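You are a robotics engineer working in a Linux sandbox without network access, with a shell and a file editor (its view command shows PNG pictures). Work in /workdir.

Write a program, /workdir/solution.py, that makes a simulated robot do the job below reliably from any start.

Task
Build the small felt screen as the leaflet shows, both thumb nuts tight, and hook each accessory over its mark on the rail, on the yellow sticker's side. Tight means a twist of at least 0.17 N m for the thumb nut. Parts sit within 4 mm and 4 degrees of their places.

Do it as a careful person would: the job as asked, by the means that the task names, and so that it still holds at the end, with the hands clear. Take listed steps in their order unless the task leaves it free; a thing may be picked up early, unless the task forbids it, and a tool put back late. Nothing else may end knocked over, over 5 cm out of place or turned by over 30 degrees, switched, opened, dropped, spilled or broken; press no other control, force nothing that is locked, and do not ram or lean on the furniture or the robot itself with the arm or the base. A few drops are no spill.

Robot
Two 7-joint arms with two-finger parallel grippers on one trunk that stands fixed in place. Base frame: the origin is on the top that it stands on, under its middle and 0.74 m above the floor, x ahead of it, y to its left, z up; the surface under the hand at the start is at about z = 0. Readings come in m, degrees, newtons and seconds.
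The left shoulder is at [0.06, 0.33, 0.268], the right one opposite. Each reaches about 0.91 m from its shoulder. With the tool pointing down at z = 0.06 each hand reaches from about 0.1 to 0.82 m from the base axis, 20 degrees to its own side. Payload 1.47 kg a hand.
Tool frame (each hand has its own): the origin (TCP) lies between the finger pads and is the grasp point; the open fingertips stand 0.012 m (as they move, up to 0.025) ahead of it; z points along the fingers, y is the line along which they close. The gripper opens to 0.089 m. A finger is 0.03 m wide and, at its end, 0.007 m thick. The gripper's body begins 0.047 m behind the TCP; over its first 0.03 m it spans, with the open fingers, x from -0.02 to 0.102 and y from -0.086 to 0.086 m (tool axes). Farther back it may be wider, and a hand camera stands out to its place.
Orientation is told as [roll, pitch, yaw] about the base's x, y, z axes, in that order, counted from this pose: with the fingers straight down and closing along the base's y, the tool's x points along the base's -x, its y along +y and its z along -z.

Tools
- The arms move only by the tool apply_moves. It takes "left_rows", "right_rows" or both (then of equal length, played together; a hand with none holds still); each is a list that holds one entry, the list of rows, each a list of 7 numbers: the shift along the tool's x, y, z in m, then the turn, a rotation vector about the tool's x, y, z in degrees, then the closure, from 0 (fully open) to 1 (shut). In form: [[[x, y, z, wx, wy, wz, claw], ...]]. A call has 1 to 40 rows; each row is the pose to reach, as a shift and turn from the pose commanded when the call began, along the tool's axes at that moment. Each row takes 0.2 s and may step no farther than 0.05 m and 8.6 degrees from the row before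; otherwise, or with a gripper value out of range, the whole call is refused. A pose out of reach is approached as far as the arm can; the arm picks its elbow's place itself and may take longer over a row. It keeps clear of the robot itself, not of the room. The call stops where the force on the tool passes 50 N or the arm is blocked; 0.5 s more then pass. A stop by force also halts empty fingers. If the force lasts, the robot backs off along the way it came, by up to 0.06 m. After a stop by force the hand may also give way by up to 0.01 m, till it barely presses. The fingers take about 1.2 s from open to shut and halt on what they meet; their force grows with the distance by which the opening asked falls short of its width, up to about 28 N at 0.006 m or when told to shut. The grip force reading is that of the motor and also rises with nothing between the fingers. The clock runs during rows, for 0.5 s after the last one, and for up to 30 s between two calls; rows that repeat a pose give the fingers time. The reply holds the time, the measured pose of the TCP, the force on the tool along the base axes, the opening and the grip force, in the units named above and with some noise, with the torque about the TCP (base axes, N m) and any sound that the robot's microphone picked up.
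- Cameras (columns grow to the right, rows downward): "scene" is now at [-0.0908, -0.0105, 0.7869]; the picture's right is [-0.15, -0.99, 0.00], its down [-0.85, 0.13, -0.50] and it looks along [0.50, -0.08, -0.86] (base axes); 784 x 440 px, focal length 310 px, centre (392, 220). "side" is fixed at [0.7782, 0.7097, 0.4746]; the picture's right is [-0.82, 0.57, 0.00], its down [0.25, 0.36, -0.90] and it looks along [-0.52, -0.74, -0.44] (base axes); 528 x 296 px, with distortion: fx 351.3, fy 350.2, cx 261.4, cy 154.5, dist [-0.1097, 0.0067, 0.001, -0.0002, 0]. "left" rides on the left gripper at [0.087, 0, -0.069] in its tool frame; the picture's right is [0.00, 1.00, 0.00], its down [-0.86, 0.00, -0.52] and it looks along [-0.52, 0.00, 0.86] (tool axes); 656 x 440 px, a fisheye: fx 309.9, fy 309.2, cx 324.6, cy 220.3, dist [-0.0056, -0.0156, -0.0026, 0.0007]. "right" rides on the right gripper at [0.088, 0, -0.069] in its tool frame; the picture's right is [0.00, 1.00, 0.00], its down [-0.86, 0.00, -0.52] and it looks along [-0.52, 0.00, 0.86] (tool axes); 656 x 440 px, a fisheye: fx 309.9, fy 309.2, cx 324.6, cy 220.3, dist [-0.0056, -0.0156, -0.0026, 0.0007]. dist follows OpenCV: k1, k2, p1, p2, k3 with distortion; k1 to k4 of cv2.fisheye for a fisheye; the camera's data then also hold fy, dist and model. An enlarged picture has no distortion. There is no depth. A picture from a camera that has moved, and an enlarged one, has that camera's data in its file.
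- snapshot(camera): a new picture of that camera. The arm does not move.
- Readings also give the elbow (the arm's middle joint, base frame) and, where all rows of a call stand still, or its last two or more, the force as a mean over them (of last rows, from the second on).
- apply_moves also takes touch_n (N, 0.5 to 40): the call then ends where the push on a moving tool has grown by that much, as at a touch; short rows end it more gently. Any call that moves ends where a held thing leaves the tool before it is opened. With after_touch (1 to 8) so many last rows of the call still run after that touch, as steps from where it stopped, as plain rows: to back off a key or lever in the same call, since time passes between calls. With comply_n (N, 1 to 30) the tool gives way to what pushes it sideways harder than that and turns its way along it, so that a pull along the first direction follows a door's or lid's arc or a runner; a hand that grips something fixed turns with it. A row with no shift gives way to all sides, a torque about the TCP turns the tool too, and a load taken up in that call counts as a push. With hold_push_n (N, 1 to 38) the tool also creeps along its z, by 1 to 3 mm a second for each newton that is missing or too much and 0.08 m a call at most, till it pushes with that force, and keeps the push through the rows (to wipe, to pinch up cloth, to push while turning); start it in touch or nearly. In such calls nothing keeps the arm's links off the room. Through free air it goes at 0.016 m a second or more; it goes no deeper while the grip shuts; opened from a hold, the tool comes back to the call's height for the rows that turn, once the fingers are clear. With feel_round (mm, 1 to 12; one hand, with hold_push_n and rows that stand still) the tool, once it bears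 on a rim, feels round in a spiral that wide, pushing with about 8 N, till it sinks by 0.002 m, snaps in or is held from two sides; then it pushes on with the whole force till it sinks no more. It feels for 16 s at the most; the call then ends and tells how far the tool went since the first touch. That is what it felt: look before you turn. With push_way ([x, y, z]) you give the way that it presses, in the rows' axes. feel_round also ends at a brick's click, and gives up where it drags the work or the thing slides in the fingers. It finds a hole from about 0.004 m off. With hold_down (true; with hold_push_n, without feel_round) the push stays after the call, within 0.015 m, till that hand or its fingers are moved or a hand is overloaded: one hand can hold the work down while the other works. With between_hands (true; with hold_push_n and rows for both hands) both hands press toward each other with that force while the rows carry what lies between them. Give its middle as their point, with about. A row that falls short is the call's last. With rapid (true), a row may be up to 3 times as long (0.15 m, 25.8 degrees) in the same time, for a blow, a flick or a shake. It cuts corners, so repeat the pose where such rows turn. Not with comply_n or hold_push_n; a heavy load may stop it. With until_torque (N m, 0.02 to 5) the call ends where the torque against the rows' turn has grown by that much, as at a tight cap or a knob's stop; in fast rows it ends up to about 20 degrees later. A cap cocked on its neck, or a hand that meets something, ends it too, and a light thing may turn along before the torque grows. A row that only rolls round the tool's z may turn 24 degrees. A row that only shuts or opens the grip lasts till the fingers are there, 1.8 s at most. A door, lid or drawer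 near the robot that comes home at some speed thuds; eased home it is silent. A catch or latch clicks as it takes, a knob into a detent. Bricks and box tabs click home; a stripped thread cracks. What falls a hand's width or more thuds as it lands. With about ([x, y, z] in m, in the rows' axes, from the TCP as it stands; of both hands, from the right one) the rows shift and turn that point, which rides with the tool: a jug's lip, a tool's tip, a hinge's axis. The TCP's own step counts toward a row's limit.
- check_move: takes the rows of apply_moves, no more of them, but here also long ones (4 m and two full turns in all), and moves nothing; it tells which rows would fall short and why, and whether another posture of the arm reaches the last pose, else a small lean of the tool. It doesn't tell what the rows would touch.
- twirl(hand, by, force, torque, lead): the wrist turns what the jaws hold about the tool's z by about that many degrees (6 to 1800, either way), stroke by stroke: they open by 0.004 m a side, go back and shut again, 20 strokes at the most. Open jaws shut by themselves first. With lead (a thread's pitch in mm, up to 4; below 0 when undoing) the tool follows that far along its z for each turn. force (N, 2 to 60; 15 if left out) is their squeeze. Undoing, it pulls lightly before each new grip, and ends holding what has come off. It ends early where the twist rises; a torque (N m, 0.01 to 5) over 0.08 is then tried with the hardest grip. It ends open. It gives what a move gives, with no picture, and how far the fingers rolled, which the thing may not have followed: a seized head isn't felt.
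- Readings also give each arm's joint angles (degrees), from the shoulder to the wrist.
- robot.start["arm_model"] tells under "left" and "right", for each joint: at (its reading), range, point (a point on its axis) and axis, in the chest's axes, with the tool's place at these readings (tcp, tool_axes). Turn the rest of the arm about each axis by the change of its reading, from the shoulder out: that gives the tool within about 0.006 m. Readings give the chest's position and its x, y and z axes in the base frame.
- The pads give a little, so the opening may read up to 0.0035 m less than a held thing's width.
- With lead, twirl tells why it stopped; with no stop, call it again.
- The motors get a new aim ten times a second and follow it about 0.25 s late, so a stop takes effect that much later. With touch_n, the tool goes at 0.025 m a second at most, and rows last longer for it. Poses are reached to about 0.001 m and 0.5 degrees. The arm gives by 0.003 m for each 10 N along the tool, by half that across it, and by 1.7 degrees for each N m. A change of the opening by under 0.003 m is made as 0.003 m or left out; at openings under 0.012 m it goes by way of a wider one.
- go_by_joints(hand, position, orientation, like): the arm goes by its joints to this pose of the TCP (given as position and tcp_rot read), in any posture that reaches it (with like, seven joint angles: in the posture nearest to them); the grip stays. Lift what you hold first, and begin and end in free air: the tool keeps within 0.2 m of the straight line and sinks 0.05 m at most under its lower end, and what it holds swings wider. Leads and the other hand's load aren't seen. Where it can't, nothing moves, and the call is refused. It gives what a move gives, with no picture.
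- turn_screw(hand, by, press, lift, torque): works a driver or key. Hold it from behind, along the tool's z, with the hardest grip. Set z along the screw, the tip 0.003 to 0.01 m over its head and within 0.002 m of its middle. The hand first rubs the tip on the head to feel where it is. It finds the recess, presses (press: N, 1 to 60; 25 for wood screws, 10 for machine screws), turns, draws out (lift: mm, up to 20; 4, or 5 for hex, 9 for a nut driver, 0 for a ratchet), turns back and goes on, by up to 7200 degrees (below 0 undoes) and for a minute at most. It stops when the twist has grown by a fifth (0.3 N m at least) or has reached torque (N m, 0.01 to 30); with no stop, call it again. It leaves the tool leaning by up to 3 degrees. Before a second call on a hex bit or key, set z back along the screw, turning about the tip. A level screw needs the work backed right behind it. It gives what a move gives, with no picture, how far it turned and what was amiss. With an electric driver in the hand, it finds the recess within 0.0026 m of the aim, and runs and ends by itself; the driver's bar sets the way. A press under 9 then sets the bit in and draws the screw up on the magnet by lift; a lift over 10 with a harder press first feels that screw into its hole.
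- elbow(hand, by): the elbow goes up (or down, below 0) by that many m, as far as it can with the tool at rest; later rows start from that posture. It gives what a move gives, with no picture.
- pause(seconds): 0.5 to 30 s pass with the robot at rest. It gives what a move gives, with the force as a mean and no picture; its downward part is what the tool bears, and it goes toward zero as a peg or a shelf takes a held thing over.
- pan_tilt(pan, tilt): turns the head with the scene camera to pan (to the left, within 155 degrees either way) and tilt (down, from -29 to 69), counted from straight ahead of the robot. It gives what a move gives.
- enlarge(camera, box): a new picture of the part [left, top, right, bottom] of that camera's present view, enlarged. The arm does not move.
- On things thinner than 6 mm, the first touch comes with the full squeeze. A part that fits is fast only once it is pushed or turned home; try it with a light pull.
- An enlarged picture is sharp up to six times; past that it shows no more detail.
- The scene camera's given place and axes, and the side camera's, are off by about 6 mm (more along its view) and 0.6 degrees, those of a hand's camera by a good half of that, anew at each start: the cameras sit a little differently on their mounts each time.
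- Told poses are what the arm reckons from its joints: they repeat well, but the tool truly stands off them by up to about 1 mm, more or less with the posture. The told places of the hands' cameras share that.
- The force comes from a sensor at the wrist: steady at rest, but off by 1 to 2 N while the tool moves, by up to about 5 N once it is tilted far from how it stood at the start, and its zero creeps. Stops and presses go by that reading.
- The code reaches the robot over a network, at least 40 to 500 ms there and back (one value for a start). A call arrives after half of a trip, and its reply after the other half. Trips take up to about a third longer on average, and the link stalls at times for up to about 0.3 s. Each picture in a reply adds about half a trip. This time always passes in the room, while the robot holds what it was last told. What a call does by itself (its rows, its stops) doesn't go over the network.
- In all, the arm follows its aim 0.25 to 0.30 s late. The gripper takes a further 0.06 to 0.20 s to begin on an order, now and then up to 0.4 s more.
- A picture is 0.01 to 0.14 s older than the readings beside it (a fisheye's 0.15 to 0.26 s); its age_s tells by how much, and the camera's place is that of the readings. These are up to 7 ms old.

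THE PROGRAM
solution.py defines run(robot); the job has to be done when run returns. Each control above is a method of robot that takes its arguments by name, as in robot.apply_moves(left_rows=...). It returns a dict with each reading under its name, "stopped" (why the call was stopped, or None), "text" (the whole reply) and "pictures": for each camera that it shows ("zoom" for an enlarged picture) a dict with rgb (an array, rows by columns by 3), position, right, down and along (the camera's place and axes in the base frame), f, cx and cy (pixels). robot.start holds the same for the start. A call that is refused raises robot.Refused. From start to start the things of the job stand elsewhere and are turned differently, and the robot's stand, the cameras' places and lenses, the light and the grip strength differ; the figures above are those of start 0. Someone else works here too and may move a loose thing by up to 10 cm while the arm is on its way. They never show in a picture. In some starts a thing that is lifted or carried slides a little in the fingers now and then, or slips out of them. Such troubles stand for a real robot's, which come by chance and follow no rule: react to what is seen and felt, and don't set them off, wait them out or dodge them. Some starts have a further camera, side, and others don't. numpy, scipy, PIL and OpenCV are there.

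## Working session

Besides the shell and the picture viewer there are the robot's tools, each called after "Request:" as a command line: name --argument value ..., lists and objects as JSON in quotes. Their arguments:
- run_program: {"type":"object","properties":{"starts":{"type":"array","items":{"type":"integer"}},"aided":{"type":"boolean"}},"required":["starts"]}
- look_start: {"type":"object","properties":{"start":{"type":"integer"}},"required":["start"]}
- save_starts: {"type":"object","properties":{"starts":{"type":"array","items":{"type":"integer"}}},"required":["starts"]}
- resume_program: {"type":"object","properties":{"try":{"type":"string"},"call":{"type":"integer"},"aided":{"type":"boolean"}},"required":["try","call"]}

Start 0 reads:
t: 0.0
left_position: [0.4066, 0.2209, 0.2595]
left_tcp_rot: [0.0, 0.0, 0.0]
left_force: [0.0, 0.0, 0.0]
left_torque: [0.0, 0.0, 0.0]
left_width: 0.0888
left_grasp_force: 0.0
left_joint angles: [76.9, -35.5, -48.5, 131.8, -26.7, 75.3, -138.3]
left_elbow: [0.0661, 0.477, 0.5269]
right_position: [0.3766, -0.1082, 0.3139]
right_tcp_rot: [0.0, 0.0, 0.0]
right_force: [0.0, 0.0, 0.0]
right_torque: [0.0, 0.0, 0.0]
right_width: 0.0888
right_grasp_force: 0.1
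right_joint angles: [49.4, -18.5, -12.3, 121.1, -4.0, 77.1, -141.3]
right_elbow: [0.0399, -0.371, 0.5619]
chest position: [0.0001, -0.0001, 0.2679]
chest axes: [[1.0, 0.0, 0.0], [0.0, 1.0, 0.0], [0.0, 0.0, 1.0]]
head pan, tilt: [-8.6, 59.7]
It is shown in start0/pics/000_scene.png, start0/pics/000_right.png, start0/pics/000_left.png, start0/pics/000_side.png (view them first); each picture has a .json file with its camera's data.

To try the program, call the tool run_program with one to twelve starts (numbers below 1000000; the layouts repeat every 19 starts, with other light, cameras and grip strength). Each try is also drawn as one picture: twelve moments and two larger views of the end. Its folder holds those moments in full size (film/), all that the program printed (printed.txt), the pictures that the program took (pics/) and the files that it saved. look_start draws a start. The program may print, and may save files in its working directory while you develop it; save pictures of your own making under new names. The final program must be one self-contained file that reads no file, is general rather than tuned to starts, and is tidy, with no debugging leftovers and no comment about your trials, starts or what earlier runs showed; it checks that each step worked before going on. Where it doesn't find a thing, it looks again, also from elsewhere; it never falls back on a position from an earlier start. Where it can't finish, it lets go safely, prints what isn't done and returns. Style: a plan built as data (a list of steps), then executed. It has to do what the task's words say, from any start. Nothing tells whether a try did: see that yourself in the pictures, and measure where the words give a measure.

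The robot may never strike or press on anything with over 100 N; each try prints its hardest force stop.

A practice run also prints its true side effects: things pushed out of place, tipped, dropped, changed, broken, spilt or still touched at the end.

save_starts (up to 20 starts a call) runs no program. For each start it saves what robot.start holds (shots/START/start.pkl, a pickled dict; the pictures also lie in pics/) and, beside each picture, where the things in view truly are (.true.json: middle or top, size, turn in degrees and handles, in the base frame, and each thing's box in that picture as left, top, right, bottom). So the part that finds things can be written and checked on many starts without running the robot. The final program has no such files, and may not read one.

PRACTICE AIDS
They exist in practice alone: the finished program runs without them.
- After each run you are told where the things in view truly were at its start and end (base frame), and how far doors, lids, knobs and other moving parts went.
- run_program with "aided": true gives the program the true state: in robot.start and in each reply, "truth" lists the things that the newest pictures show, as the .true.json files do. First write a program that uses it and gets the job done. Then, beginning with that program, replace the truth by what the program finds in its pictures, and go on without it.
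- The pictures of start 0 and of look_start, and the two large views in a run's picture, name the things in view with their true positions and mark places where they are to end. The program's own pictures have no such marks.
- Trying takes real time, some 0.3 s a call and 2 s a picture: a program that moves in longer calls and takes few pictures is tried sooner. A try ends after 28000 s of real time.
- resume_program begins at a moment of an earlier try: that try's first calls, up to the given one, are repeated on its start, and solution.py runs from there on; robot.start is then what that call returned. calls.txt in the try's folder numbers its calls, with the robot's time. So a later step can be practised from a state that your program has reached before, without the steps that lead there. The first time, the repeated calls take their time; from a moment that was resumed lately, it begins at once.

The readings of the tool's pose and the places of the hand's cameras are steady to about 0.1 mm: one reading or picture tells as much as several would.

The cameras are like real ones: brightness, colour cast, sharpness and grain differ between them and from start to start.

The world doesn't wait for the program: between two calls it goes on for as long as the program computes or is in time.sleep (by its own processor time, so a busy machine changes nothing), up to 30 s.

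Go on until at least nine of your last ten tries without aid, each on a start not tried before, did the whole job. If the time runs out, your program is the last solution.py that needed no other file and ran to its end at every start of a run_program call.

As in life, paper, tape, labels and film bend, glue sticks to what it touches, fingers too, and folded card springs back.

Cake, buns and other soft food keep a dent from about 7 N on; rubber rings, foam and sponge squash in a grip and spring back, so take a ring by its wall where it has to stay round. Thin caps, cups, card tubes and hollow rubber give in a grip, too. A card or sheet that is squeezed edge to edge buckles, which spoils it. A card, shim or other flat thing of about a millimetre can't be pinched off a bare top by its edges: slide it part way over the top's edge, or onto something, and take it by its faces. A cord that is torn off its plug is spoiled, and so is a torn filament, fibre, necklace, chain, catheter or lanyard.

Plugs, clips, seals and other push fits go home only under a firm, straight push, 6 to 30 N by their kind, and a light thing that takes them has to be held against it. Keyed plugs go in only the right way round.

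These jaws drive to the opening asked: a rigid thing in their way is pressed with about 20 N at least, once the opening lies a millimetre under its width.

```bash
cd /workdir; ls -laR . | head -50; cat start0/pics/*.json; nproc; free -g; python3 -c "import cv2, scipy, numpy; print(cv2.__version__, scipy.__version__, numpy.__version__)"; pip list 2>/dev/null
```

```text
.:
total 16
drwxr-xr-x  4 agent agent 4096 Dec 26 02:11 .
drwxr-xr-x 22 root  root  4096 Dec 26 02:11 ..
drwxr-xr-x  2 agent agent 4096 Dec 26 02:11 pics
drwxr-xr-x  3 agent agent 4096 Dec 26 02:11 start0

./pics:
total 8
drwxr-xr-x 2 agent agent 4096 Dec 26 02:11 .
drwxr-xr-x 4 agent agent 4096 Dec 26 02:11 ..

./start0:
total 12
drwxr-xr-x 3 agent agent 4096 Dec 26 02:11 .
drwxr-xr-x 4 agent agent 4096 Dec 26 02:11 ..
drwxr-xr-x 2 agent agent 4096 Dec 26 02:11 pics

./start0/pics:
total 1492
drwxr-xr-x 2 agent agent   4096 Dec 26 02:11 .
drwxr-xr-x 3 agent agent   4096 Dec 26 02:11 ..
-rw-r--r-- 1 agent agent    271 Jan  1  1970 000_left.json
-rw-r--r-- 1 agent agent 423885 Jan  1  1970 000_left.png
-rw-r--r-- 1 agent agent    271 Jan  1  1970 000_right.json
-rw-r--r-- 1 agent agent 374993 Jan  1  1970 000_right.png
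-rw-r--r-- 1 agent agent    201 Jan  1  1970 000_scene.json
-rw-r--r-- 1 agent agent 456134 Jan  1  1970 000_scene.png
-rw-r--r-- 1 agent agent    276 Jan  1  1970 000_side.json
-rw-r--r-- 1 agent agent 237719 Jan  1  1970 000_side.png
{"position": [0.3208, 0.2208, 0.329], "right": [-0.0007, 1.0, 0.0007], "down": [0.8559, 0.0002, 0.5171], "along": [0.5171, 0.001, -0.8559], "f": 309.9, "cx": 324.6, "cy": 220.3, "fy": 309.2, "dist": [-0.0056, -0.0156, -0.0026, 0.0007], "model": "fisheye", "age_s": 0.223}{"position": [0.2903, -0.1085, 0.3826], "right": [0.0003, 1.0, 0.0002], "down": [0.8557, -0.0003, 0.5175], "along": [0.5175, -0.0, -0.8557], "f": 309.9, "cx": 324.6, "cy": 220.3, "fy": 309.2, "dist": [-0.0056, -0.0156, -0.0026, 0.0007], "model": "fisheye", "age_s": 0.22}{"position": [-0.0908, -0.0105, 0.7869], "right": [-0.1492, -0.9888, 0.0], "down": [-0.8536, 0.1288, -0.5048], "along": [0.4991, -0.0753, -0.8633], "f": 310.1, "cx": 392.0, "cy": 220.0, "age_s": 0.035}{"position": [0.7782, 0.7097, 0.4746], "right": [-0.8182, 0.5749, 0.0], "down": [0.2503, 0.3563, -0.9002], "along": [-0.5175, -0.7366, -0.4354], "f": 351.3, "cx": 261.4, "cy": 154.5, "fy": 350.2, "dist": [-0.1097, 0.0067, 0.001, -0.0002, 0], "model": "radial", "age_s": 0.084}2
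               total        used        free      shared  buff/cache   available
Mem:               3           0           3           0           0           3
Swap:              0           0           0
4.12.0 1.16.1 2.3.5
```

View /workdir/start0/pics/000_scene.png

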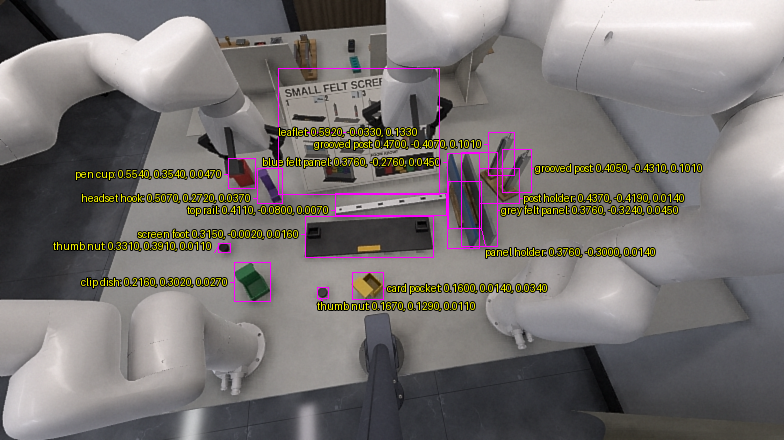

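View /workdir/start0/pics/000_right.png

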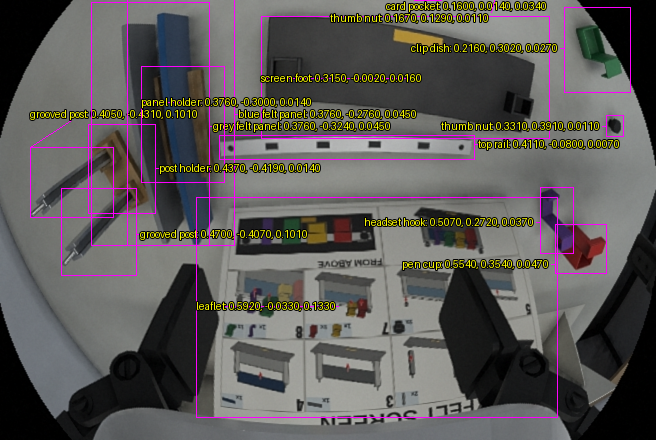

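View /workdir/start0/pics/000_left.png

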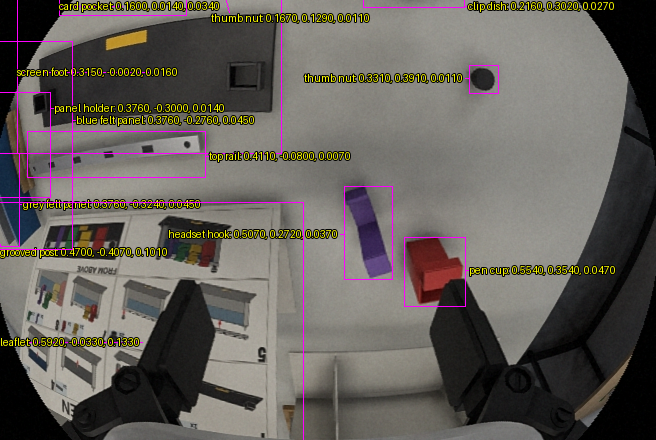

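View /workdir/start0/pics/000_side.png

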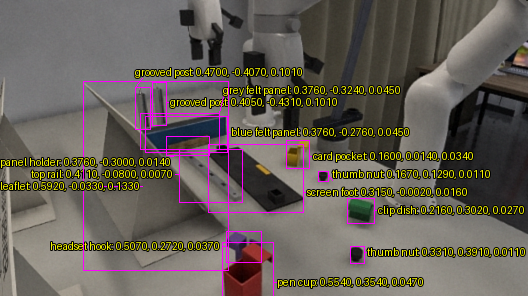

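Request:
save_starts --starts '[0,1,2,3,4,5,6,7,8,9,10,11,12,13,14,15,16,17,18]'

```text
shots/0: start.pkl, pics/000_scene.true.json, pics/000_right.true.json, pics/000_left.true.json, pics/000_side.true.json
shots/1: start.pkl, pics/000_scene.true.json, pics/000_right.true.json, pics/000_left.true.json, pics/000_side.true.json
shots/2: start.pkl, pics/000_scene.true.json, pics/000_right.true.json, pics/000_left.true.json, pics/000_side.true.json
shots/3: start.pkl, pics/000_scene.true.json, pics/000_right.true.json, pics/000_left.true.json, pics/000_side.true.json
shots/4: start.pkl, pics/000_scene.true.json, pics/000_right.true.json, pics/000_left.true.json, pics/000_side.true.json
shots/5: start.pkl, pics/000_scene.true.json, pics/000_right.true.json, pics/000_left.true.json, pics/000_side.true.json
shots/6: start.pkl, pics/000_scene.true.json, pics/000_right.true.json, pics/000_left.true.json, pics/000_side.true.json
shots/7: start.pkl, pics/000_scene.true.json, pics/000_right.true.json, pics/000_left.true.json, pics/000_side.true.json
shots/8: start.pkl, pics/000_scene.true.json, pics/000_right.true.json, pics/000_left.true.json, pics/000_side.true.json
shots/9: start.pkl, pics/000_scene.true.json, pics/000_right.true.json, pics/000_left.true.json, pics/000_side.true.json
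shots/10: start.pkl, pics/000_scene.true.json, pics/000_right.true.json, pics/000_left.true.json, pics/000_side.true.json
shots/11: start.pkl, pics/000_scene.true.json, pics/000_right.true.json, pics/000_left.true.json, pics/000_side.true.json
shots/12: start.pkl, pics/000_scene.true.json, pics/000_right.true.json, pics/000_left.true.json, pics/000_side.true.json
shots/13: start.pkl, pics/000_scene.true.json, pics/000_right.true.json, pics/000_left.true.json, pics/000_side.true.json
shots/14: start.pkl, pics/000_scene.true.json, pics/000_right.true.json, pics/000_left.true.json, pics/000_side.true.json
shots/15: start.pkl, pics/000_scene.true.json, pics/000_right.true.json, pics/000_left.true.json, pics/000_side.true.json
shots/16: start.pkl, pics/000_scene.true.json, pics/000_right.true.json, pics/000_left.true.json, pics/000_side.true.json
shots/17: start.pkl, pics/000_scene.true.json, pics/000_right.true.json, pics/000_left.true.json, pics/000_side.true.json
shots/18: start.pkl, pics/000_scene.true.json, pics/000_right.true.json, pics/000_left.true.json, pics/000_side.true.json
```

```bash
cd /workdir; ls shots/0 shots/0/pics; cat shots/0/pics/000_scene.true.json; python3 -c "
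import pickle
s=pickle.load(open('shots/0/start.pkl','rb'))
for k,v in s.items():
    if k=='pictures':
        for c,p in v.items(): print(c,{a:(b if a!='rgb' else b.shape) for a,b in p.items()})
    else: print(k,':',v)
"
```

```text
shots/0:
pics
start.pkl

shots/0/pics:
000_left.json
000_left.png
000_left.true.json
000_right.json
000_right.png
000_right.true.json
000_scene.json
000_scene.png
000_scene.true.json
000_side.json
000_side.png
000_side.true.json
{"time_s": 0.0, "things": [{"name": "screen foot", "centre": [0.315, -0.002, 0.016], "size": [0.35, 0.105, 0.032], "yaw": -94.0, "tilt": 0, "foot_top_z": [0.0, 0.032], "box": [305, 216, 433, 257]}, {"name": "grooved post", "centre": [0.405, -0.431, 0.101], "size": [0.026, 0.02, 0.178], "yaw": -70.0, "tilt": 0, "foot_top_z": [0.012, 0.19], "box": [502, 149, 531, 192]}, {"name": "grooved post", "centre": [0.47, -0.407, 0.101], "size": [0.026, 0.02, 0.178], "yaw": -70.0, "tilt": 0, "foot_top_z": [0.012, 0.19], "box": [488, 132, 514, 175]}, {"name": "grey felt panel", "centre": [0.376, -0.324, 0.045], "size": [0.284, 0.009, 0.066], "yaw": 0.0, "tilt": 0, "foot_top_z": [0.012, 0.078], "box": [461, 152, 497, 246]}, {"name": "blue felt panel", "centre": [0.376, -0.276, 0.045], "size": [0.284, 0.009, 0.066], "yaw": 0.0, "tilt": 0, "foot_top_z": [0.012, 0.078], "box": [447, 153, 479, 248]}, {"name": "top rail", "centre": [0.411, -0.08, 0.007], "size": [0.33, 0.02, 0.014], "yaw": -89.0, "tilt": 0, "foot_top_z": [0.0, 0.014], "box": [335, 193, 446, 215]}, {"name": "pen cup", "centre": [0.554, 0.354, 0.047], "size": [0.046, 0.068, 0.093], "yaw": 100.0, "tilt": 0, "foot_top_z": [0.0, 0.093], "box": [228, 158, 255, 188]}, {"name": "card pocket", "centre": [0.16, 0.014, 0.034], "size": [0.05, 0.058, 0.068], "yaw": 38.0, "tilt":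 0, "foot_top_z": [0.0, 0.068], "box": [352, 272, 383, 299]}, {"name": "clip dish", "centre": [0.216, 0.302, 0.027], "size": [0.048, 0.074, 0.053], "yaw": -62.0, "tilt": 0, "foot_top_z": [0.0, 0.053], "box": [234, 262, 270, 301]}, {"name": "headset hook", "centre": [0.507, 0.272, 0.037], "size": [0.026, 0.075, 0.073], "yaw": -69.0, "tilt": 0, "foot_top_z": [0.0, 0.073], "box": [257, 168, 282, 203]}, {"name": "thumb nut", "centre": [0.167, 0.129, 0.011], "size": [0.025, 0.025, 0.022], "yaw": 93.0, "tilt": 0, "foot_top_z": [0.0, 0.022], "box": [317, 287, 328, 298]}, {"name": "thumb nut", "centre": [0.331, 0.391, 0.011], "size": [0.025, 0.025, 0.022], "yaw": 13.0, "tilt": 0, "foot_top_z": [0.0, 0.022], "box": [218, 243, 230, 252]}, {"name": "leaflet", "centre": [0.592, -0.033, 0.133], "size": [0.42, 0.193, 0.265], "yaw": -88.0, "tilt": 0, "foot_top_z": [0.0, 0.265], "box": [278, 68, 439, 194]}, {"name": "panel holder", "centre": [0.376, -0.3, 0.014], "size": [0.08, 0.14, 0.028], "yaw": -90.0, "tilt": 0, "foot_top_z": [0.0, 0.028], "box": [448, 181, 481, 228]}, {"name": "post holder", "centre": [0.437, -0.419, 0.014], "size": [0.06, 0.12, 0.028], "yaw": -70.0, "tilt": 0, "foot_top_z": [0.0, 0.028], "box": [479, 168, 519, 203]}]}stopped : None
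text : t: 0.0
left_position: [0.4066, 0.2209, 0.2595]
left_tcp_rot: [0.0, 0.0, 0.0]
left_force: [0.0, 0.0, 0.0]
left_torque: [0.0, 0.0, 0.0]
left_width: 0.0888
left_grasp_force: 0.0
left_joint angles: [76.9, -35.5, -48.5, 131.8, -26.7, 75.3, -138.3]
left_elbow: [0.0661, 0.477, 0.5269]
right_position: [0.3766, -0.1082, 0.3139]
right_tcp_rot: [0.0, 0.0, 0.0]
right_force: [0.0, 0.0, 0.0]
right_torque: [0.0, 0.0, 0.0]
right_width: 0.0888
right_grasp_force: 0.1
right_joint angles: [49.4, -18.5, -12.3, 121.1, -4.0, 77.1, -141.3]
right_elbow: [0.0399, -0.371, 0.5619]
chest position: [0.0001, -0.0001, 0.2679]
chest axes: [[1.0, 0.0, 0.0], [0.0, 1.0, 0.0], [0.0, 0.0, 1.0]]
head pan, tilt: [-8.6, 59.7]
t : 0.0
left_position : [0.4066, 0.2209, 0.2595]
left_tcp_rot : [0.0, 0.0, 0.0]
left_force : [0.0, 0.0, 0.0]
left_torque : [0.0, 0.0, 0.0]
left_width : 0.0888
left_grasp_force : 0.0
left_joint angles : [76.9, -35.5, -48.5, 131.8, -26.7, 75.3, -138.3]
left_elbow : [0.0661, 0.477, 0.5269]
right_position : [0.3766, -0.1082, 0.3139]
right_tcp_rot : [0.0, 0.0, 0.0]
right_force : [0.0, 0.0, 0.0]
right_torque : [0.0, 0.0, 0.0]
right_width : 0.0888
right_grasp_force : 0.1
right_joint angles : [49.4, -18.5, -12.3, 121.1, -4.0, 77.1, -141.3]
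right_elbow : [0.0399, -0.371, 0.5619]
chest position : [0.0001, -0.0001, 0.2679]
chest axes : [[1.0, 0.0, 0.0], [0.0, 1.0, 0.0], [0.0, 0.0, 1.0]]
head pan, tilt : [-8.6, 59.7]
scene {'position': array([-0.0908, -0.0105,  0.7869]), 'right': array([-0.1492, -0.9888,  0.    ]), 'down': array([-0.8536,  0.1288, -0.5048]), 'along': array([ 0.4991, -0.0753, -0.8633]), 'f': 310.1, 'cx': 392.0, 'cy': 220.0, 'age_s': 0.035, 'rgb': (440, 784, 3)}
right {'position': array([ 0.2903, -0.1085,  0.3826]), 'right': array([3.e-04, 1.e+00, 2.e-04]), 'down': array([ 8.557e-01, -3.000e-04,  5.175e-01]), 'along': array([ 0.5175, -0.    , -0.8557]), 'f': 309.9, 'cx': 324.6, 'cy': 220.3, 'fy': 309.2, 'dist': array([-0.0056, -0.0156, -0.0026,  0.0007]), 'model': 'fisheye', 'age_s': 0.22, 'rgb': (440, 656, 3)}
left {'position': array([0.3208, 0.2208, 0.329 ]), 'right': array([-7.e-04,  1.e+00,  7.e-04]), 'down': array([8.559e-01, 2.000e-04, 5.171e-01]), 'along': array([ 0.5171,  0.001 , -0.8559]), 'f': 309.9, 'cx': 324.6, 'cy': 220.3, 'fy': 309.2, 'dist': array([-0.0056, -0.0156, -0.0026,  0.0007]), 'model': 'fisheye', 'age_s': 0.223, 'rgb': (440, 656, 3)}
side {'position': array([0.7782, 0.7097, 0.4746]), 'right': array([-0.8182,  0.5749,  0.    ]), 'down': array([ 0.2503,  0.3563, -0.9002]), 'along': array([-0.5175, -0.7366, -0.4354]), 'f': 351.3, 'cx': 261.4, 'cy': 154.5, 'fy': 350.2, 'dist': array([-0.1097,  0.0067,  0.001 , -0.0002,  0.    ]), 'model': 'radial', 'age_s': 0.084, 'rgb': (296, 528, 3)}
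arm_model : {'left': {'at': [76.92, -35.53, -48.48, 131.76, -26.74, 75.26, -138.32], 'range': [[-175.0, 175.0], [-116.0, 118.0], [-175.0, 175.0], [-3.0, 181.0], [-175.0, 175.0], [-95.0, 178.0], [-175.0, 175.0]], 'point': [[0.06, 0.33, 0.0], [0.06, 0.33, 0.0], [0.0215, 0.4959, 0.2385], [0.0662, 0.4772, 0.2587], [0.35, 0.2714, 0.2384], [0.35, 0.2714, 0.2384], [0.4068, 0.2209, 0.1414]], 'axis': [[0.0, 0.0, -1.0], [0.9741, 0.2263, 0.0], [0.1315, -0.5661, -0.8138], [0.5078, 0.7435, -0.4351], [-0.7226, 0.6426, 0.2547], [0.6645, 0.7473, 0.0], [0.0002, -0.0002, 1.0]], 'slides': [False, False, False, False, False, False, False], 'tcp': [0.4068, 0.221, -0.0084], 'tool_axes': [[-1.0, -0.0006, 0.0002], [-0.0006, 1.0, 0.0002], [-0.0002, 0.0002, -1.0]]}, 'right': {'at': [49.45, -18.49, -12.29, 121.07, -4.0, 77.07, -141.3], 'range': [[-175.0, 175.0], [-116.0, 118.0], [-175.0, 175.0], [-3.0, 181.0], [-175.0, 175.0], [-95.0, 178.0], [-175.0, 175.0]], 'point': [[0.06, -0.33, 0.0], [0.06, -0.33, 0.0], [-0.0004, -0.4006, 0.2779], [0.0397, -0.3709, 0.2942], [0.3172, -0.1557, 0.2928], [0.3172, -0.1557, 0.2928], [0.3766, -0.1083, 0.1958]], 'axis': [[0.0, 0.0, 1.0], [-0.7598, 0.6501, 0.0], [-0.2061, -0.2409, 0.9484], [-0.6112, 0.7886, 0.0675], [0.761, 0.6089, -0.224], [-0.6249, 0.7807, -0.0005], [0.0001, -0.0005, -1.0]], 'slides': [False, False, False, False, False, False, False], 'tcp': [0.3766, -0.1083, 0.046], 'tool_axes': [[-1.0, 0.0005, -0.0001], [0.0005, 1.0, -0.0005], [0.0001, -0.0005, -1.0]]}}
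```

```bash
cd /workdir; mkdir -p dev; cat > dev/list.py <<'E'
import json,glob,pickle
for s in range(19):
    T={}
    st=pickle.load(open(f'shots/{s}/start.pkl','rb'))
    print('---',s, st['left_position'],st['right_position'],st['head pan, tilt'], st['chest position'], st['pictures']['scene']['position'],st['pictures']['scene']['f'],list(st['pictures']))
    d=json.load(open(f'shots/{s}/pics/000_scene.true.json'))
    for t in d['things']:
        print('  ',t['name'].ljust(20),t['centre'],t['size'],t['yaw'],t['tilt'], {k:v for k,v in t.items() if k not in('name','centre','size','yaw','tilt','foot_top_z','box')} or '')
E
python3 dev/list.py | head -150
```

```text
--- 0 [0.4066, 0.2209, 0.2595] [0.3766, -0.1082, 0.3139] [-8.6, 59.7] [0.0001, -0.0001, 0.2679] [-0.0908 -0.0105  0.7869] 310.1 ['scene', 'right', 'left', 'side']
   screen foot          [0.315, -0.002, 0.016] [0.35, 0.105, 0.032] -94.0 0 
   grooved post         [0.405, -0.431, 0.101] [0.026, 0.02, 0.178] -70.0 0 
   grooved post         [0.47, -0.407, 0.101] [0.026, 0.02, 0.178] -70.0 0 
   grey felt panel      [0.376, -0.324, 0.045] [0.284, 0.009, 0.066] 0.0 0 
   blue felt panel      [0.376, -0.276, 0.045] [0.284, 0.009, 0.066] 0.0 0 
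   top rail             [0.411, -0.08, 0.007] [0.33, 0.02, 0.014] -89.0 0 
   pen cup              [0.554, 0.354, 0.047] [0.046, 0.068, 0.093] 100.0 0 
   card pocket          [0.16, 0.014, 0.034] [0.05, 0.058, 0.068] 38.0 0 
   clip dish            [0.216, 0.302, 0.027] [0.048, 0.074, 0.053] -62.0 0 
   headset hook         [0.507, 0.272, 0.037] [0.026, 0.075, 0.073] -69.0 0 
   thumb nut            [0.167, 0.129, 0.011] [0.025, 0.025, 0.022] 93.0 0 
   thumb nut            [0.331, 0.391, 0.011] [0.025, 0.025, 0.022] 13.0 0 
   leaflet              [0.592, -0.033, 0.133] [0.42, 0.193, 0.265] -88.0 0 
   panel holder         [0.376, -0.3, 0.014] [0.08, 0.14, 0.028] -90.0 0 
   post holder          [0.437, -0.419, 0.014] [0.06, 0.12, 0.028] -70.0 0 
--- 1 [0.4623, -0.024, 0.2715] [0.352, -0.4598, 0.2684] [-14.0, 58.5] [-0.0001, -0.0001, 0.268] [-0.0907 -0.0172  0.7883] 294.1 ['scene', 'right', 'left', 'side']
   screen foot          [0.329, -0.377, 0.016] [0.35, 0.105, 0.032] -91.0 0 
   grooved post         [0.637, -0.652, 0.101] [0.026, 0.02, 0.178] -23.0 0 
   grooved post         [0.664, -0.587, 0.101] [0.026, 0.02, 0.178] -23.0 0 
   grey felt panel      [0.683, -0.437, 0.045] [0.284, 0.009, 0.066] 57.0 0 
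   blue felt panel      [0.643, -0.411, 0.045] [0.284, 0.009, 0.066] 57.0 0 
   top rail             [0.507, -0.243, 0.007] [0.33, 0.02, 0.014] -46.0 0 
   pen cup              [0.275, 0.089, 0.047] [0.046, 0.068, 0.093] 64.0 0 
   card pocket          [0.446, -0.083, 0.034] [0.05, 0.058, 0.068] 155.0 0 
   clip dish            [0.157, -0.135, 0.027] [0.048, 0.074, 0.053] 177.0 0 
   headset hook         [0.287, -0.07, 0.037] [0.026, 0.075, 0.073] -116.0 0 
   thumb nut            [0.344, 0.025, 0.011] [0.025, 0.025, 0.022] 49.0 0 
   thumb nut            [0.167, 0.017, 0.011] [0.025, 0.025, 0.022] 33.0 0 
   leaflet              [0.624, -0.038, 0.133] [0.42, 0.193, 0.265] -47.0 0 
   panel holder         [0.663, -0.424, 0.014] [0.08, 0.14, 0.028] -33.0 0 
   post holder          [0.65, -0.62, 0.014] [0.06, 0.12, 0.028] -23.0 0 
--- 2 [0.3871, 0.0583, 0.3394] [0.4809, -0.3867, 0.2582] [-14.2, 59.0] [0.0001, 0.0, 0.2679] [-0.0914 -0.0174  0.7878] 357.0 ['scene', 'right', 'left', 'side']
   screen foot          [0.403, -0.203, 0.016] [0.35, 0.105, 0.032] -45.0 0 
   grooved post         [0.605, -0.539, 0.101] [0.026, 0.02, 0.178] -63.0 0 
   grooved post         [0.667, -0.507, 0.101] [0.026, 0.02, 0.178] -63.0 0 
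   grey felt panel      [0.694, -0.354, 0.045] [0.284, 0.009, 0.066] 41.0 0 
   blue felt panel      [0.662, -0.318, 0.045] [0.284, 0.009, 0.066] 41.0 0 
   top rail             [0.35, -0.395, 0.007] [0.33, 0.02, 0.014] -17.0 0 
   pen cup              [0.288, 0.092, 0.047] [0.046, 0.068, 0.093] 113.0 0 
   card pocket          [0.17, -0.289, 0.034] [0.05, 0.058, 0.068] 41.0 0 
   clip dish            [0.116, 0.04, 0.027] [0.048, 0.074, 0.053] 55.0 0 
   headset hook         [0.167, 0.185, 0.037] [0.026, 0.075, 0.073] 128.0 0 
   thumb nut            [0.507, -0.09, 0.011] [0.025, 0.025, 0.022] -130.0 0 
   thumb nut            [0.157, -0.068, 0.011] [0.025, 0.025, 0.022] -84.0 0 
   panel holder         [0.678, -0.336, 0.014] [0.08, 0.14, 0.028] -49.0 0 
   post holder          [0.636, -0.523, 0.014] [0.06, 0.12, 0.028] -63.0 0 
   leaflet              [0.631, 0.011, 0.133] [0.42, 0.193, 0.265] -47.0 0 
--- 3 [0.3678, 0.1343, 0.3192] [0.4312, -0.2537, 0.2863] [-5.3, 61.2] [-0.0, -0.0, 0.2679] [-0.0922 -0.0064  0.7851] 357.7 ['scene', 'right', 'left', 'side']
   screen foot          [0.28, -0.033, 0.016] [0.35, 0.105, 0.032] -94.0 0 
   grooved post         [0.359, -0.45, 0.101] [0.026, 0.02, 0.178] -59.0 0 
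   grooved post         [0.419, -0.415, 0.101] [0.026, 0.02, 0.178] -59.0 0 
   grey felt panel      [0.305, -0.294, 0.045] [0.284, 0.009, 0.066] -1.0 0 
   blue felt panel      [0.306, -0.246, 0.045] [0.284, 0.009, 0.066] -1.0 0 
   top rail             [0.433, -0.036, 0.007] [0.33, 0.02, 0.014] -91.0 0 
   pen cup              [0.4, 0.192, 0.047] [0.046, 0.068, 0.093] -36.0 0 
   card pocket          [0.532, 0.366, 0.034] [0.05, 0.058, 0.068] -173.0 0 
   clip dish            [0.4, 0.388, 0.027] [0.048, 0.074, 0.053] 157.0 0 
   headset hook         [0.505, 0.02, 0.037] [0.026, 0.075, 0.073] 11.0 0 
   thumb nut            [0.145, 0.288, 0.011] [0.025, 0.025, 0.022] 39.0 0 
   thumb nut            [0.136, 0.096, 0.011] [0.025, 0.025, 0.022] -179.0 0 
   panel holder         [0.305, -0.27, 0.014] [0.08, 0.14, 0.028] -91.0 0 
   post holder          [0.389, -0.433, 0.014] [0.06, 0.12, 0.028] -59.0 0 
   leaflet              [0.644, -0.006, 0.133] [0.42, 0.193, 0.265] -88.0 0 
--- 4 [0.4139, 0.2078, 0.2588] [0.3715, -0.1236, 0.3228] [-8.6, 61.2] [0.0001, 0.0001, 0.2679] [-0.0927 -0.0103  0.785 ] 287.0 ['scene', 'right', 'left', 'side']
   screen foot          [0.207, -0.043, 0.016] [0.35, 0.105, 0.032] 119.0 0 
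   grooved post         [0.365, -0.422, 0.101] [0.026, 0.02, 0.178] -103.0 0 
   grooved post         [0.433, -0.438, 0.101] [0.026, 0.02, 0.178] -103.0 0 
   grey felt panel      [0.482, -0.326, 0.045] [0.284, 0.009, 0.066] 16.0 0 
   blue felt panel      [0.469, -0.28, 0.045] [0.284, 0.009, 0.066] 16.0 0 
   top rail             [0.389, 0.043, 0.007] [0.33, 0.02, 0.014] -93.0 0 
   pen cup              [0.307, 0.288, 0.047] [0.046, 0.068, 0.093] 118.0 0 
   card pocket          [0.131, 0.198, 0.034] [0.05, 0.058, 0.068] -174.0 0 
   clip dish            [0.426, 0.413, 0.027] [0.048, 0.074, 0.053] -7.0 0 
   headset hook         [0.468, 0.216, 0.037] [0.026, 0.075, 0.073] -149.0 0 
   thumb nut            [0.45, -0.054, 0.011] [0.025, 0.025, 0.022] 105.0 0 
   thumb nut            [0.501, 0.046, 0.011] [0.025, 0.025, 0.022] 127.0 0 
   leaflet              [0.648, 0.084, 0.133] [0.42, 0.193, 0.265] -90.0 0 
   panel holder         [0.476, -0.303, 0.014] [0.08, 0.14, 0.028] -74.0 0 
   post holder          [0.399, -0.43, 0.014] [0.06, 0.12, 0.028] -103.0 0 
--- 5 [0.4174, 0.202, 0.3134] [0.3798, -0.0959, 0.3311] [-3.4, 62.3] [-0.0001, 0.0001, 0.268] [-0.0935 -0.004   0.7837] 291.9 ['scene', 'right', 'left', 'side']
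   screen foot          [0.347, -0.035, 0.016] [0.35, 0.105, 0.032] -93.0 0 
   grooved post         [0.268, -0.439, 0.101] [0.026, 0.02, 0.178] -99.0 0 
   grooved post         [0.337, -0.45, 0.101] [0.026, 0.02, 0.178] -99.0 0 
   grey felt panel      [0.408, -0.367, 0.045] [0.284, 0.009, 0.066] -6.0 0 
   blue felt panel      [0.413, -0.319, 0.045] [0.284, 0.009, 0.066] -6.0 0 
   top rail             [0.435, -0.05, 0.007] [0.33, 0.02, 0.014] -90.0 0 
   pen cup              [0.443, 0.309, 0.047] [0.046, 0.068, 0.093] 146.0 0 
   card pocket          [0.557, 0.295, 0.034] [0.05, 0.058, 0.068] -99.0 0 
   clip dish            [0.107, 0.081, 0.027] [0.048, 0.074, 0.053] 132.0 0 
   headset hook         [0.335, 0.335, 0.037] [0.026, 0.075, 0.073] -16.0 0 
   thumb nut            [0.249, 0.204, 0.011] [0.025, 0.025, 0.022] -163.0 0 
   thumb nut            [0.367, 0.255, 0.011] [0.025, 0.025, 0.022] 54.0 0 
   leaflet              [0.621, 0.007, 0.133] [0.42, 0.193, 0.265] -106.0 0 
   panel holder         [0.411, -0.343, 0.014] [0.08, 0.14, 0.028] -96.0 0 
--- 6 [0.4227, 0.1877, 0.2385] [0.4444, -0.1287, 0.28] [-4.1, 60.9] [0.0002, 0.0001, 0.268] [-0.0918 -0.0049  0.7854] 302.3 ['scene', 'right', 'left', 'side']
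   screen foot          [0.231, -0.066, 0.016] [0.35, 0.105, 0.032] -99.0 0 
   grooved post         [0.261, -0.436, 0.101] [0.026, 0.02, 0.178] -61.0 0 
   grooved post         [0.322, -0.402, 0.101] [0.026, 0.02, 0.178] -61.0 0 
   grey felt panel      [0.395, -0.323, 0.045] [0.284, 0.009, 0.066] 0.0 0 
   blue felt panel      [0.395, -0.275, 0.045] [0.284, 0.009, 0.066] 0.0 0 
   top rail             [0.435, -0.098, 0.007] [0.33, 0.02, 0.014] -127.0 0 
   pen cup              [0.29, 0.381, 0.047] [0.046, 0.068, 0.093] 19.0 0 
   card pocket          [0.483, 0.359, 0.034] [0.05, 0.058, 0.068] 53.0 0 
   clip dish            [0.251, 0.268, 0.027] [0.048, 0.074, 0.053] -118.0 0 
   headset hook         [0.445, 0.162, 0.037] [0.026, 0.075, 0.073] 175.0 0 
   thumb nut            [0.361, 0.407, 0.011] [0.025, 0.025, 0.022] 74.0 0 
   thumb nut            [0.435, 0.075, 0.011] [0.025, 0.025, 0.022] -122.0 0 
   leaflet              [0.664, -0.01, 0.133] [0.42, 0.193, 0.265] -89.0 0 
   panel holder         [0.395, -0.299, 0.014] [0.08, 0.14, 0.028] -90.0 0 
   post holder          [0.292, -0.419, 0.014] [0.06, 0.12, 0.028] -61.0 0 
--- 7 [0.4079, 0.2187, 0.2571] [0.4382, -0.1476, 0.2688] [-12.6, 59.6] [0.0002, -0.0001, 0.2678] [-0.0916 -0.0154  0.787 ] 358.1 ['scene', 'right', 'left', 'side']
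   screen foot          [0.272, -0.054, 0.016] [0.35, 0.105, 0.032] 61.0 0 
   grooved post         [0.251, -0.404, 0.101] [0.026, 0.02, 0.178] -105.0 0 
   grooved post         [0.319, -0.422, 0.101] [0.026, 0.02, 0.178] -105.0 0 
   grey felt panel      [0.462, -0.337, 0.045] [0.284, 0.009, 0.066] -3.0 0 
   blue felt panel      [0.465, -0.289, 0.045] [0.284, 0.009, 0.066] -3.0 0 
   top rail             [0.447, -0.059, 0.007] [0.33, 0.02, 0.014] -90.0 0 
   pen cup              [0.435, 0.181, 0.047] [0.046, 0.068, 0.093] 127.0 0 
   card pocket          [0.306, 0.275, 0.034] [0.05, 0.058, 0.068] -137.0 0 
   clip dish            [0.324, 0.186, 0.027] [0.048, 0.074, 0.053] 73.0 0 
   headset hook         [0.579, 0.303, 0.037] [0.026, 0.075, 0.073] 98.0 0 
   thumb nut            [0.496, 0.088, 0.011] [0.025, 0.025, 0.022] -137.0 0 
   thumb nut            [0.402, 0.291, 0.011] [0.025, 0.025, 0.022] 83.0 0 
   leaflet              [0.639, -0.04, 0.133] [0.42, 0.193, 0.265] -89.0 0 
   panel holder         [0.464, -0.313, 0.014] [0.08, 0.14, 0.028] -93.0 0 
   post holder          [0.285, -0.413, 0.014] [0.06, 0.12, 0.028] -105.0 0 
--- 8 [0.3592, 0.2928, 0.3263] [0.5074, -0.0213, 0.2654] [-6.3, 62.3] [0.0, 0.0001, 0.2679] [-0.0938 -0.0073  0.7837] 286.3 ['scene', 'right', 'left', 'side']
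   screen foot          [0.189, 0.04, 0.016] [0.35, 0.105, 0.032] -99.0 0 
   grooved post         [0.203, -0.301, 0.101] [0.026, 0.02, 0.178] -122.0 0 
   grooved post         [0.262, -0.338, 0.101] [0.026, 0.02, 0.178] -122.0 0 
   grey felt panel      [0.422, -0.227, 0.045] [0.284, 0.009, 0.066] 1.0 0 
   blue felt panel      [0.421, -0.179, 0.045] [0.284, 0.009, 0.066] 1.0 0 
   top rail             [0.515, 0.093, 0.007] [0.33, 0.02, 0.014] 90.0 0 
   pen cup              [0.337, 0.344, 0.047] [0.046, 0.068, 0.093] -148.0 0 
   card pocket          [0.384, 0.076, 0.034] [0.05, 0.058, 0.068] -48.0 0 
   clip dish            [0.242, 0.392, 0.027] [0.048, 0.074, 0.053] -31.0 0 
   headset hook         [0.359, 0.228, 0.037] [0.026, 0.075, 0.073] 62.0 0 
   thumb nut            [0.491, 0.4, 0.011] [0.025, 0.025, 0.022] 89.0 0 
   thumb nut            [0.334, 0.443, 0.011] [0.025, 0.025, 0.022] 35.0 0 
   leaflet              [0.67, 0.09, 0.133] [0.42, 0.193, 0.265] -92.0 0 
   panel holder         [0.422, -0.203, 0.014] [0.08, 0.14, 0.028] -89.0 0 
--- 9 [0.4057, 0.2228, 0.2613] [0.3752, -0.1126, 0.3408] [-4.8, 61.7] [0.0, 0.0001, 0.2679] [-0.0928 -0.0057  0.7845] 355.7 ['scene', 'right', 'left', 'side']
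   screen foot          [0.236, -0.055, 0.016] [0.35, 0.105, 0.032] -120.0 0 
   grooved post         [0.355, -0.441, 0.101] [0.026, 0.02, 0.178] -114.0 0 
   grooved post         [0.419, -0.47, 0.101] [0.026, 0.02, 0.178] -114.0 0 
   grey felt panel      [0.392, -0.334, 0.045] [0.284, 0.009, 0.066] -10.0 0 
   blue felt panel      [0.4, -0.287, 0.045] [0.284, 0.009, 0.066] -10.0 0 
   top rail             [0.468, -0.061, 0.007] [0.33, 0.02, 0.014] -108.0 0 
   pen cup              [0.511, 0.343, 0.047] [0.046, 0.068, 0.093] 125.0 0 
```

```bash
cd /workdir; python3 -c "
import cv2,numpy as np
for k in range(0,19,4):
    ims=[cv2.imread(f'shots/{s}/pics/000_scene.png') for s in range(k,min(k+4,19))]
    while len(ims)<4: ims.append(ims[0]*0)
    cv2.imwrite(f'dev/m{k}.png',np.vstack([np.hstack(ims[:2]),np.hstack(ims[2:])]))
"
```

```text
(no output)
```

View /workdir/dev/m0.png

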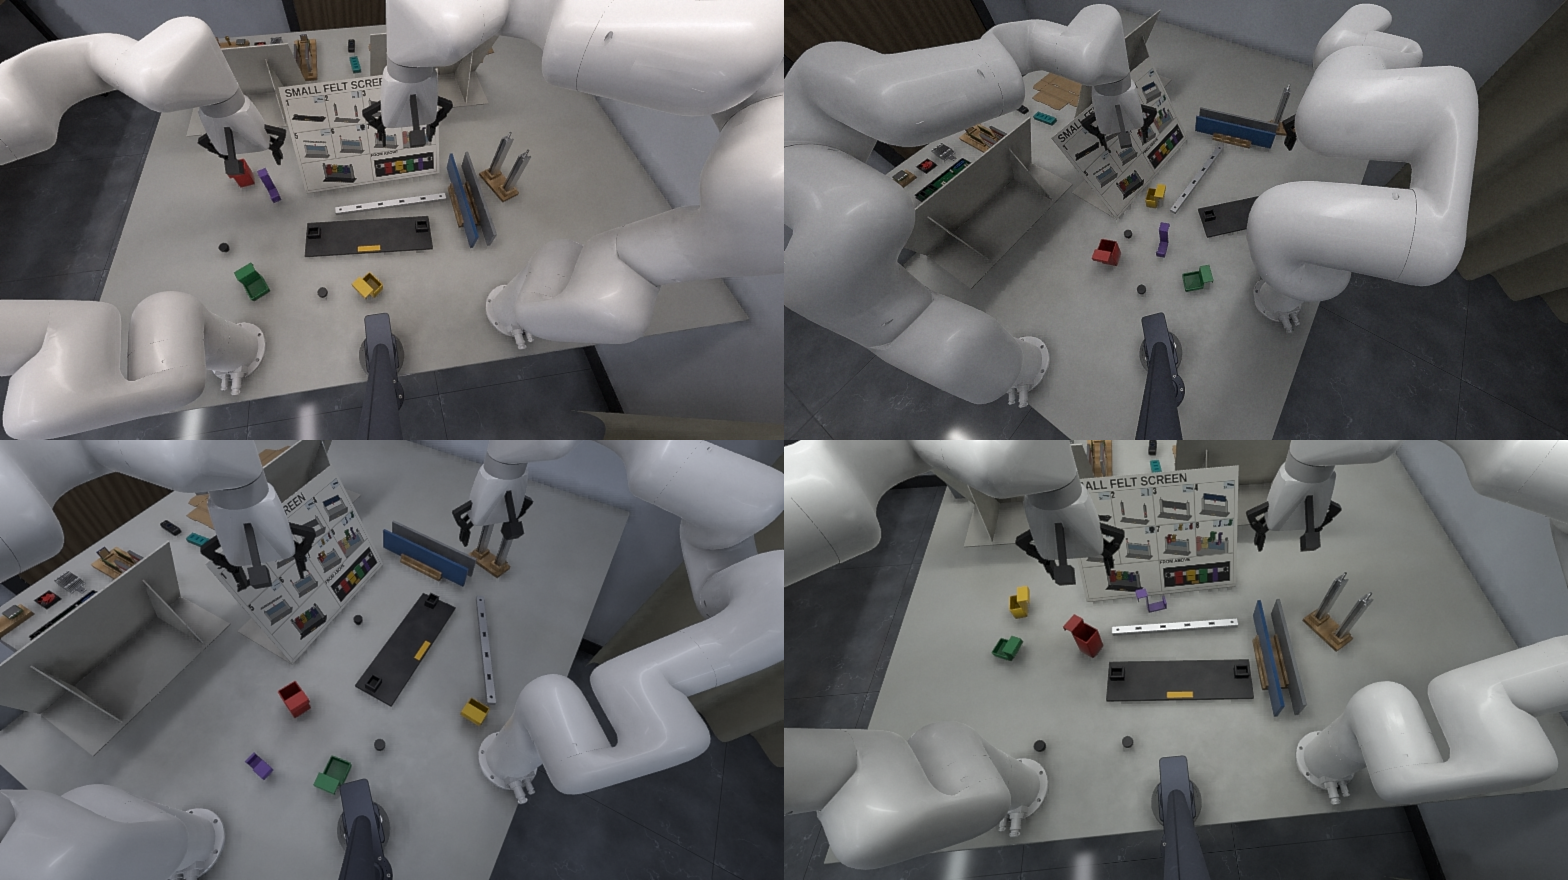

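```bash
cd /workdir; cat > dev/list2.py <<'E'
import json,glob,pickle
for s in range(19):
    T={}
    for f in glob.glob(f'shots/{s}/pics/*.true.json'):
        for t in json.load(open(f))['things']:
            T[(t['name'],tuple(t['centre']))]=t
    st=pickle.load(open(f'shots/{s}/start.pkl','rb'))
    ab={'screen foot':'foot','grooved post':'post','grey felt panel':'grey','blue felt panel':'blue','top rail':'rail','pen cup':'cup','card pocket':'pock','clip dish':'dish','headset hook':'hook','thumb nut':'nut','leaflet':'leaf'}
    print(s,'side' in st['pictures'],' '.join(f"{ab.get(t['name'],t['name'])}({t['centre'][0]:.2f},{t['centre'][1]:.2f},{t['yaw']:.0f})" for k,t in sorted(T.items()) if 'holder' not in t['name']))
    S={(t['name'],tuple(t['size'])) for t in T.values()}
    if s==0: S0=S
    elif S-S0: print('  new',S-S0)
E
python3 dev/list2.py
```

```text
0 True blue(0.38,-0.28,0) pock(0.16,0.01,38) dish(0.22,0.30,-62) grey(0.38,-0.32,0) post(0.41,-0.43,-70) post(0.47,-0.41,-70) hook(0.51,0.27,-69) leaf(0.59,-0.03,-88) cup(0.55,0.35,100) foot(0.32,-0.00,-94) nut(0.17,0.13,93) nut(0.33,0.39,13) rail(0.41,-0.08,-89)
1 True blue(0.64,-0.41,57) pock(0.45,-0.08,155) dish(0.16,-0.14,177) grey(0.68,-0.44,57) post(0.64,-0.65,-23) post(0.66,-0.59,-23) hook(0.29,-0.07,-116) leaf(0.62,-0.04,-47) cup(0.28,0.09,64) foot(0.33,-0.38,-91) nut(0.17,0.02,33) nut(0.34,0.03,49) rail(0.51,-0.24,-46)
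2 True blue(0.66,-0.32,41) pock(0.17,-0.29,41) dish(0.12,0.04,55) grey(0.69,-0.35,41) post(0.60,-0.54,-63) post(0.67,-0.51,-63) hook(0.17,0.18,128) leaf(0.63,0.01,-47) cup(0.29,0.09,113) foot(0.40,-0.20,-45) nut(0.16,-0.07,-84) nut(0.51,-0.09,-130) rail(0.35,-0.40,-17)
3 True blue(0.31,-0.25,-1) pock(0.53,0.37,-173) dish(0.40,0.39,157) grey(0.30,-0.29,-1) post(0.36,-0.45,-59) post(0.42,-0.41,-59) hook(0.51,0.02,11) leaf(0.64,-0.01,-88) cup(0.40,0.19,-36) foot(0.28,-0.03,-94) nut(0.14,0.10,-179) nut(0.14,0.29,39) rail(0.43,-0.04,-91)
4 True blue(0.47,-0.28,16) pock(0.13,0.20,-174) dish(0.43,0.41,-7) grey(0.48,-0.33,16) post(0.36,-0.42,-103) post(0.43,-0.44,-103) hook(0.47,0.22,-149) leaf(0.65,0.08,-90) cup(0.31,0.29,118) foot(0.21,-0.04,119) nut(0.45,-0.05,105) nut(0.50,0.05,127) rail(0.39,0.04,-93)
5 True blue(0.41,-0.32,-6) pock(0.56,0.29,-99) dish(0.11,0.08,132) grey(0.41,-0.37,-6) post(0.27,-0.44,-99) post(0.34,-0.45,-99) hook(0.34,0.34,-16) leaf(0.62,0.01,-106) cup(0.44,0.31,146) foot(0.35,-0.04,-93) nut(0.25,0.20,-163) nut(0.37,0.26,54) rail(0.43,-0.05,-90)
6 True blue(0.40,-0.28,0) pock(0.48,0.36,53) dish(0.25,0.27,-118) grey(0.40,-0.32,0) post(0.26,-0.44,-61) post(0.32,-0.40,-61) hook(0.45,0.16,175) leaf(0.66,-0.01,-89) cup(0.29,0.38,19) foot(0.23,-0.07,-99) nut(0.36,0.41,74) nut(0.43,0.07,-122) rail(0.43,-0.10,-127)
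7 True blue(0.47,-0.29,-3) pock(0.31,0.28,-137) dish(0.32,0.19,73) grey(0.46,-0.34,-3) post(0.25,-0.40,-105) post(0.32,-0.42,-105) hook(0.58,0.30,98) leaf(0.64,-0.04,-89) cup(0.43,0.18,127) foot(0.27,-0.05,61) nut(0.40,0.29,83) nut(0.50,0.09,-137) rail(0.45,-0.06,-90)
8 True blue(0.42,-0.18,1) pock(0.38,0.08,-48) dish(0.24,0.39,-31) grey(0.42,-0.23,1) post(0.20,-0.30,-122) post(0.26,-0.34,-122) hook(0.36,0.23,62) leaf(0.67,0.09,-92) cup(0.34,0.34,-148) foot(0.19,0.04,-99) nut(0.33,0.44,35) nut(0.49,0.40,89) rail(0.52,0.09,90)
9 True blue(0.40,-0.29,-10) pock(0.27,0.27,-33) dish(0.18,0.38,-3) grey(0.39,-0.33,-10) post(0.35,-0.44,-114) post(0.42,-0.47,-114) hook(0.42,0.19,-166) leaf(0.67,0.00,-88) cup(0.51,0.34,125) foot(0.24,-0.06,-120) nut(0.12,0.19,-63) nut(0.23,0.17,-177) rail(0.47,-0.06,-108)
10 True blue(0.40,-0.28,0) pock(0.18,0.16,110) dish(0.45,0.20,-55) grey(0.40,-0.33,0) post(0.18,-0.39,-115) post(0.25,-0.42,-115) hook(0.46,0.06,-13) leaf(0.66,0.00,-89) cup(0.32,0.19,147) foot(0.18,-0.07,-77) nut(0.21,0.40,-89) nut(0.47,-0.07,-25) rail(0.38,-0.04,-96)
11 True blue(0.48,-0.29,22) pock(0.34,0.22,137) dish(0.52,0.29,-123) grey(0.50,-0.34,22) post(0.23,-0.45,-56) post(0.28,-0.41,-56) hook(0.23,-0.10,-123) leaf(0.66,0.01,-89) cup(0.21,0.35,-88) foot(0.37,-0.04,-91) nut(0.09,0.13,-158) nut(0.33,0.30,-59) rail(0.50,0.05,81)
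12 True blue(0.36,-0.22,-2) pock(0.39,0.22,70) dish(0.34,0.33,123) grey(0.36,-0.27,-2) post(0.43,-0.37,-114) post(0.49,-0.40,-114) hook(0.50,0.34,-12) leaf(0.67,-0.06,-92) cup(0.28,0.23,-44) foot(0.18,-0.01,-97) nut(0.20,0.23,-122) nut(0.48,0.09,69) rail(0.37,-0.01,-92)
13 True blue(0.34,-0.26,0) pock(0.44,-0.02,168) dish(0.21,0.24,39) grey(0.34,-0.30,0) post(0.37,-0.41,-111) post(0.44,-0.43,-111) hook(0.22,0.38,-147) leaf(0.65,0.00,-90) cup(0.33,0.33,-125) foot(0.32,-0.04,97) nut(0.33,0.25,150) nut(0.43,0.25,-155) rail(0.15,-0.01,78)
14 True blue(0.31,-0.41,-12) pock(0.47,0.30,88) dish(0.37,0.26,66) grey(0.30,-0.46,-12) post(0.23,-0.54,-95) post(0.30,-0.55,-95) hook(0.30,0.14,-34) leaf(0.64,0.00,-86) cup(0.18,0.29,136) foot(0.31,-0.11,-94) nut(0.17,0.20,-97) nut(0.18,-0.04,47) rail(0.46,-0.13,-76)
15 True blue(0.45,-0.48,-4) pock(0.49,-0.07,-42) dish(0.09,-0.15,128) grey(0.45,-0.53,-4) post(0.24,-0.64,-107) post(0.31,-0.66,-107) hook(0.15,0.06,-135) leaf(0.67,-0.23,-90) cup(0.42,0.03,-171) foot(0.30,-0.21,-86) nut(0.33,0.01,118) nut(0.40,-0.04,14) rail(0.42,-0.26,-90)
16 True blue(0.32,-0.21,8) pock(0.25,0.33,-58) dish(0.43,0.35,-70) grey(0.33,-0.26,8) post(0.39,-0.39,-58) post(0.45,-0.35,-58) hook(0.57,0.34,-17) leaf(0.58,0.01,-89) cup(0.41,0.48,-101) foot(0.32,0.02,-88) nut(0.15,-0.04,75) nut(0.22,-0.10,-126) rail(0.41,0.09,-89)
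17 True blue(0.30,-0.19,13) pock(0.22,0.03,175) dish(0.17,0.44,176) grey(0.31,-0.24,13) post(0.30,-0.35,-83) post(0.37,-0.34,-83) hook(0.51,0.19,-17) leaf(0.66,0.07,-91) cup(0.40,0.36,-116) foot(0.32,0.04,-88) nut(0.13,0.13,121) nut(0.42,0.50,-5) rail(0.43,0.03,-94)
18 True blue(0.38,-0.32,-1) pock(0.18,0.23,-76) dish(0.47,0.17,120) grey(0.38,-0.36,-1) post(0.19,-0.48,-83) post(0.26,-0.48,-83) hook(0.27,0.20,-148) leaf(0.66,-0.01,-92) cup(0.40,0.29,-12) foot(0.34,-0.09,-96) nut(0.48,0.07,-116) nut(0.51,-0.09,-23) rail(0.20,-0.07,-98)
```

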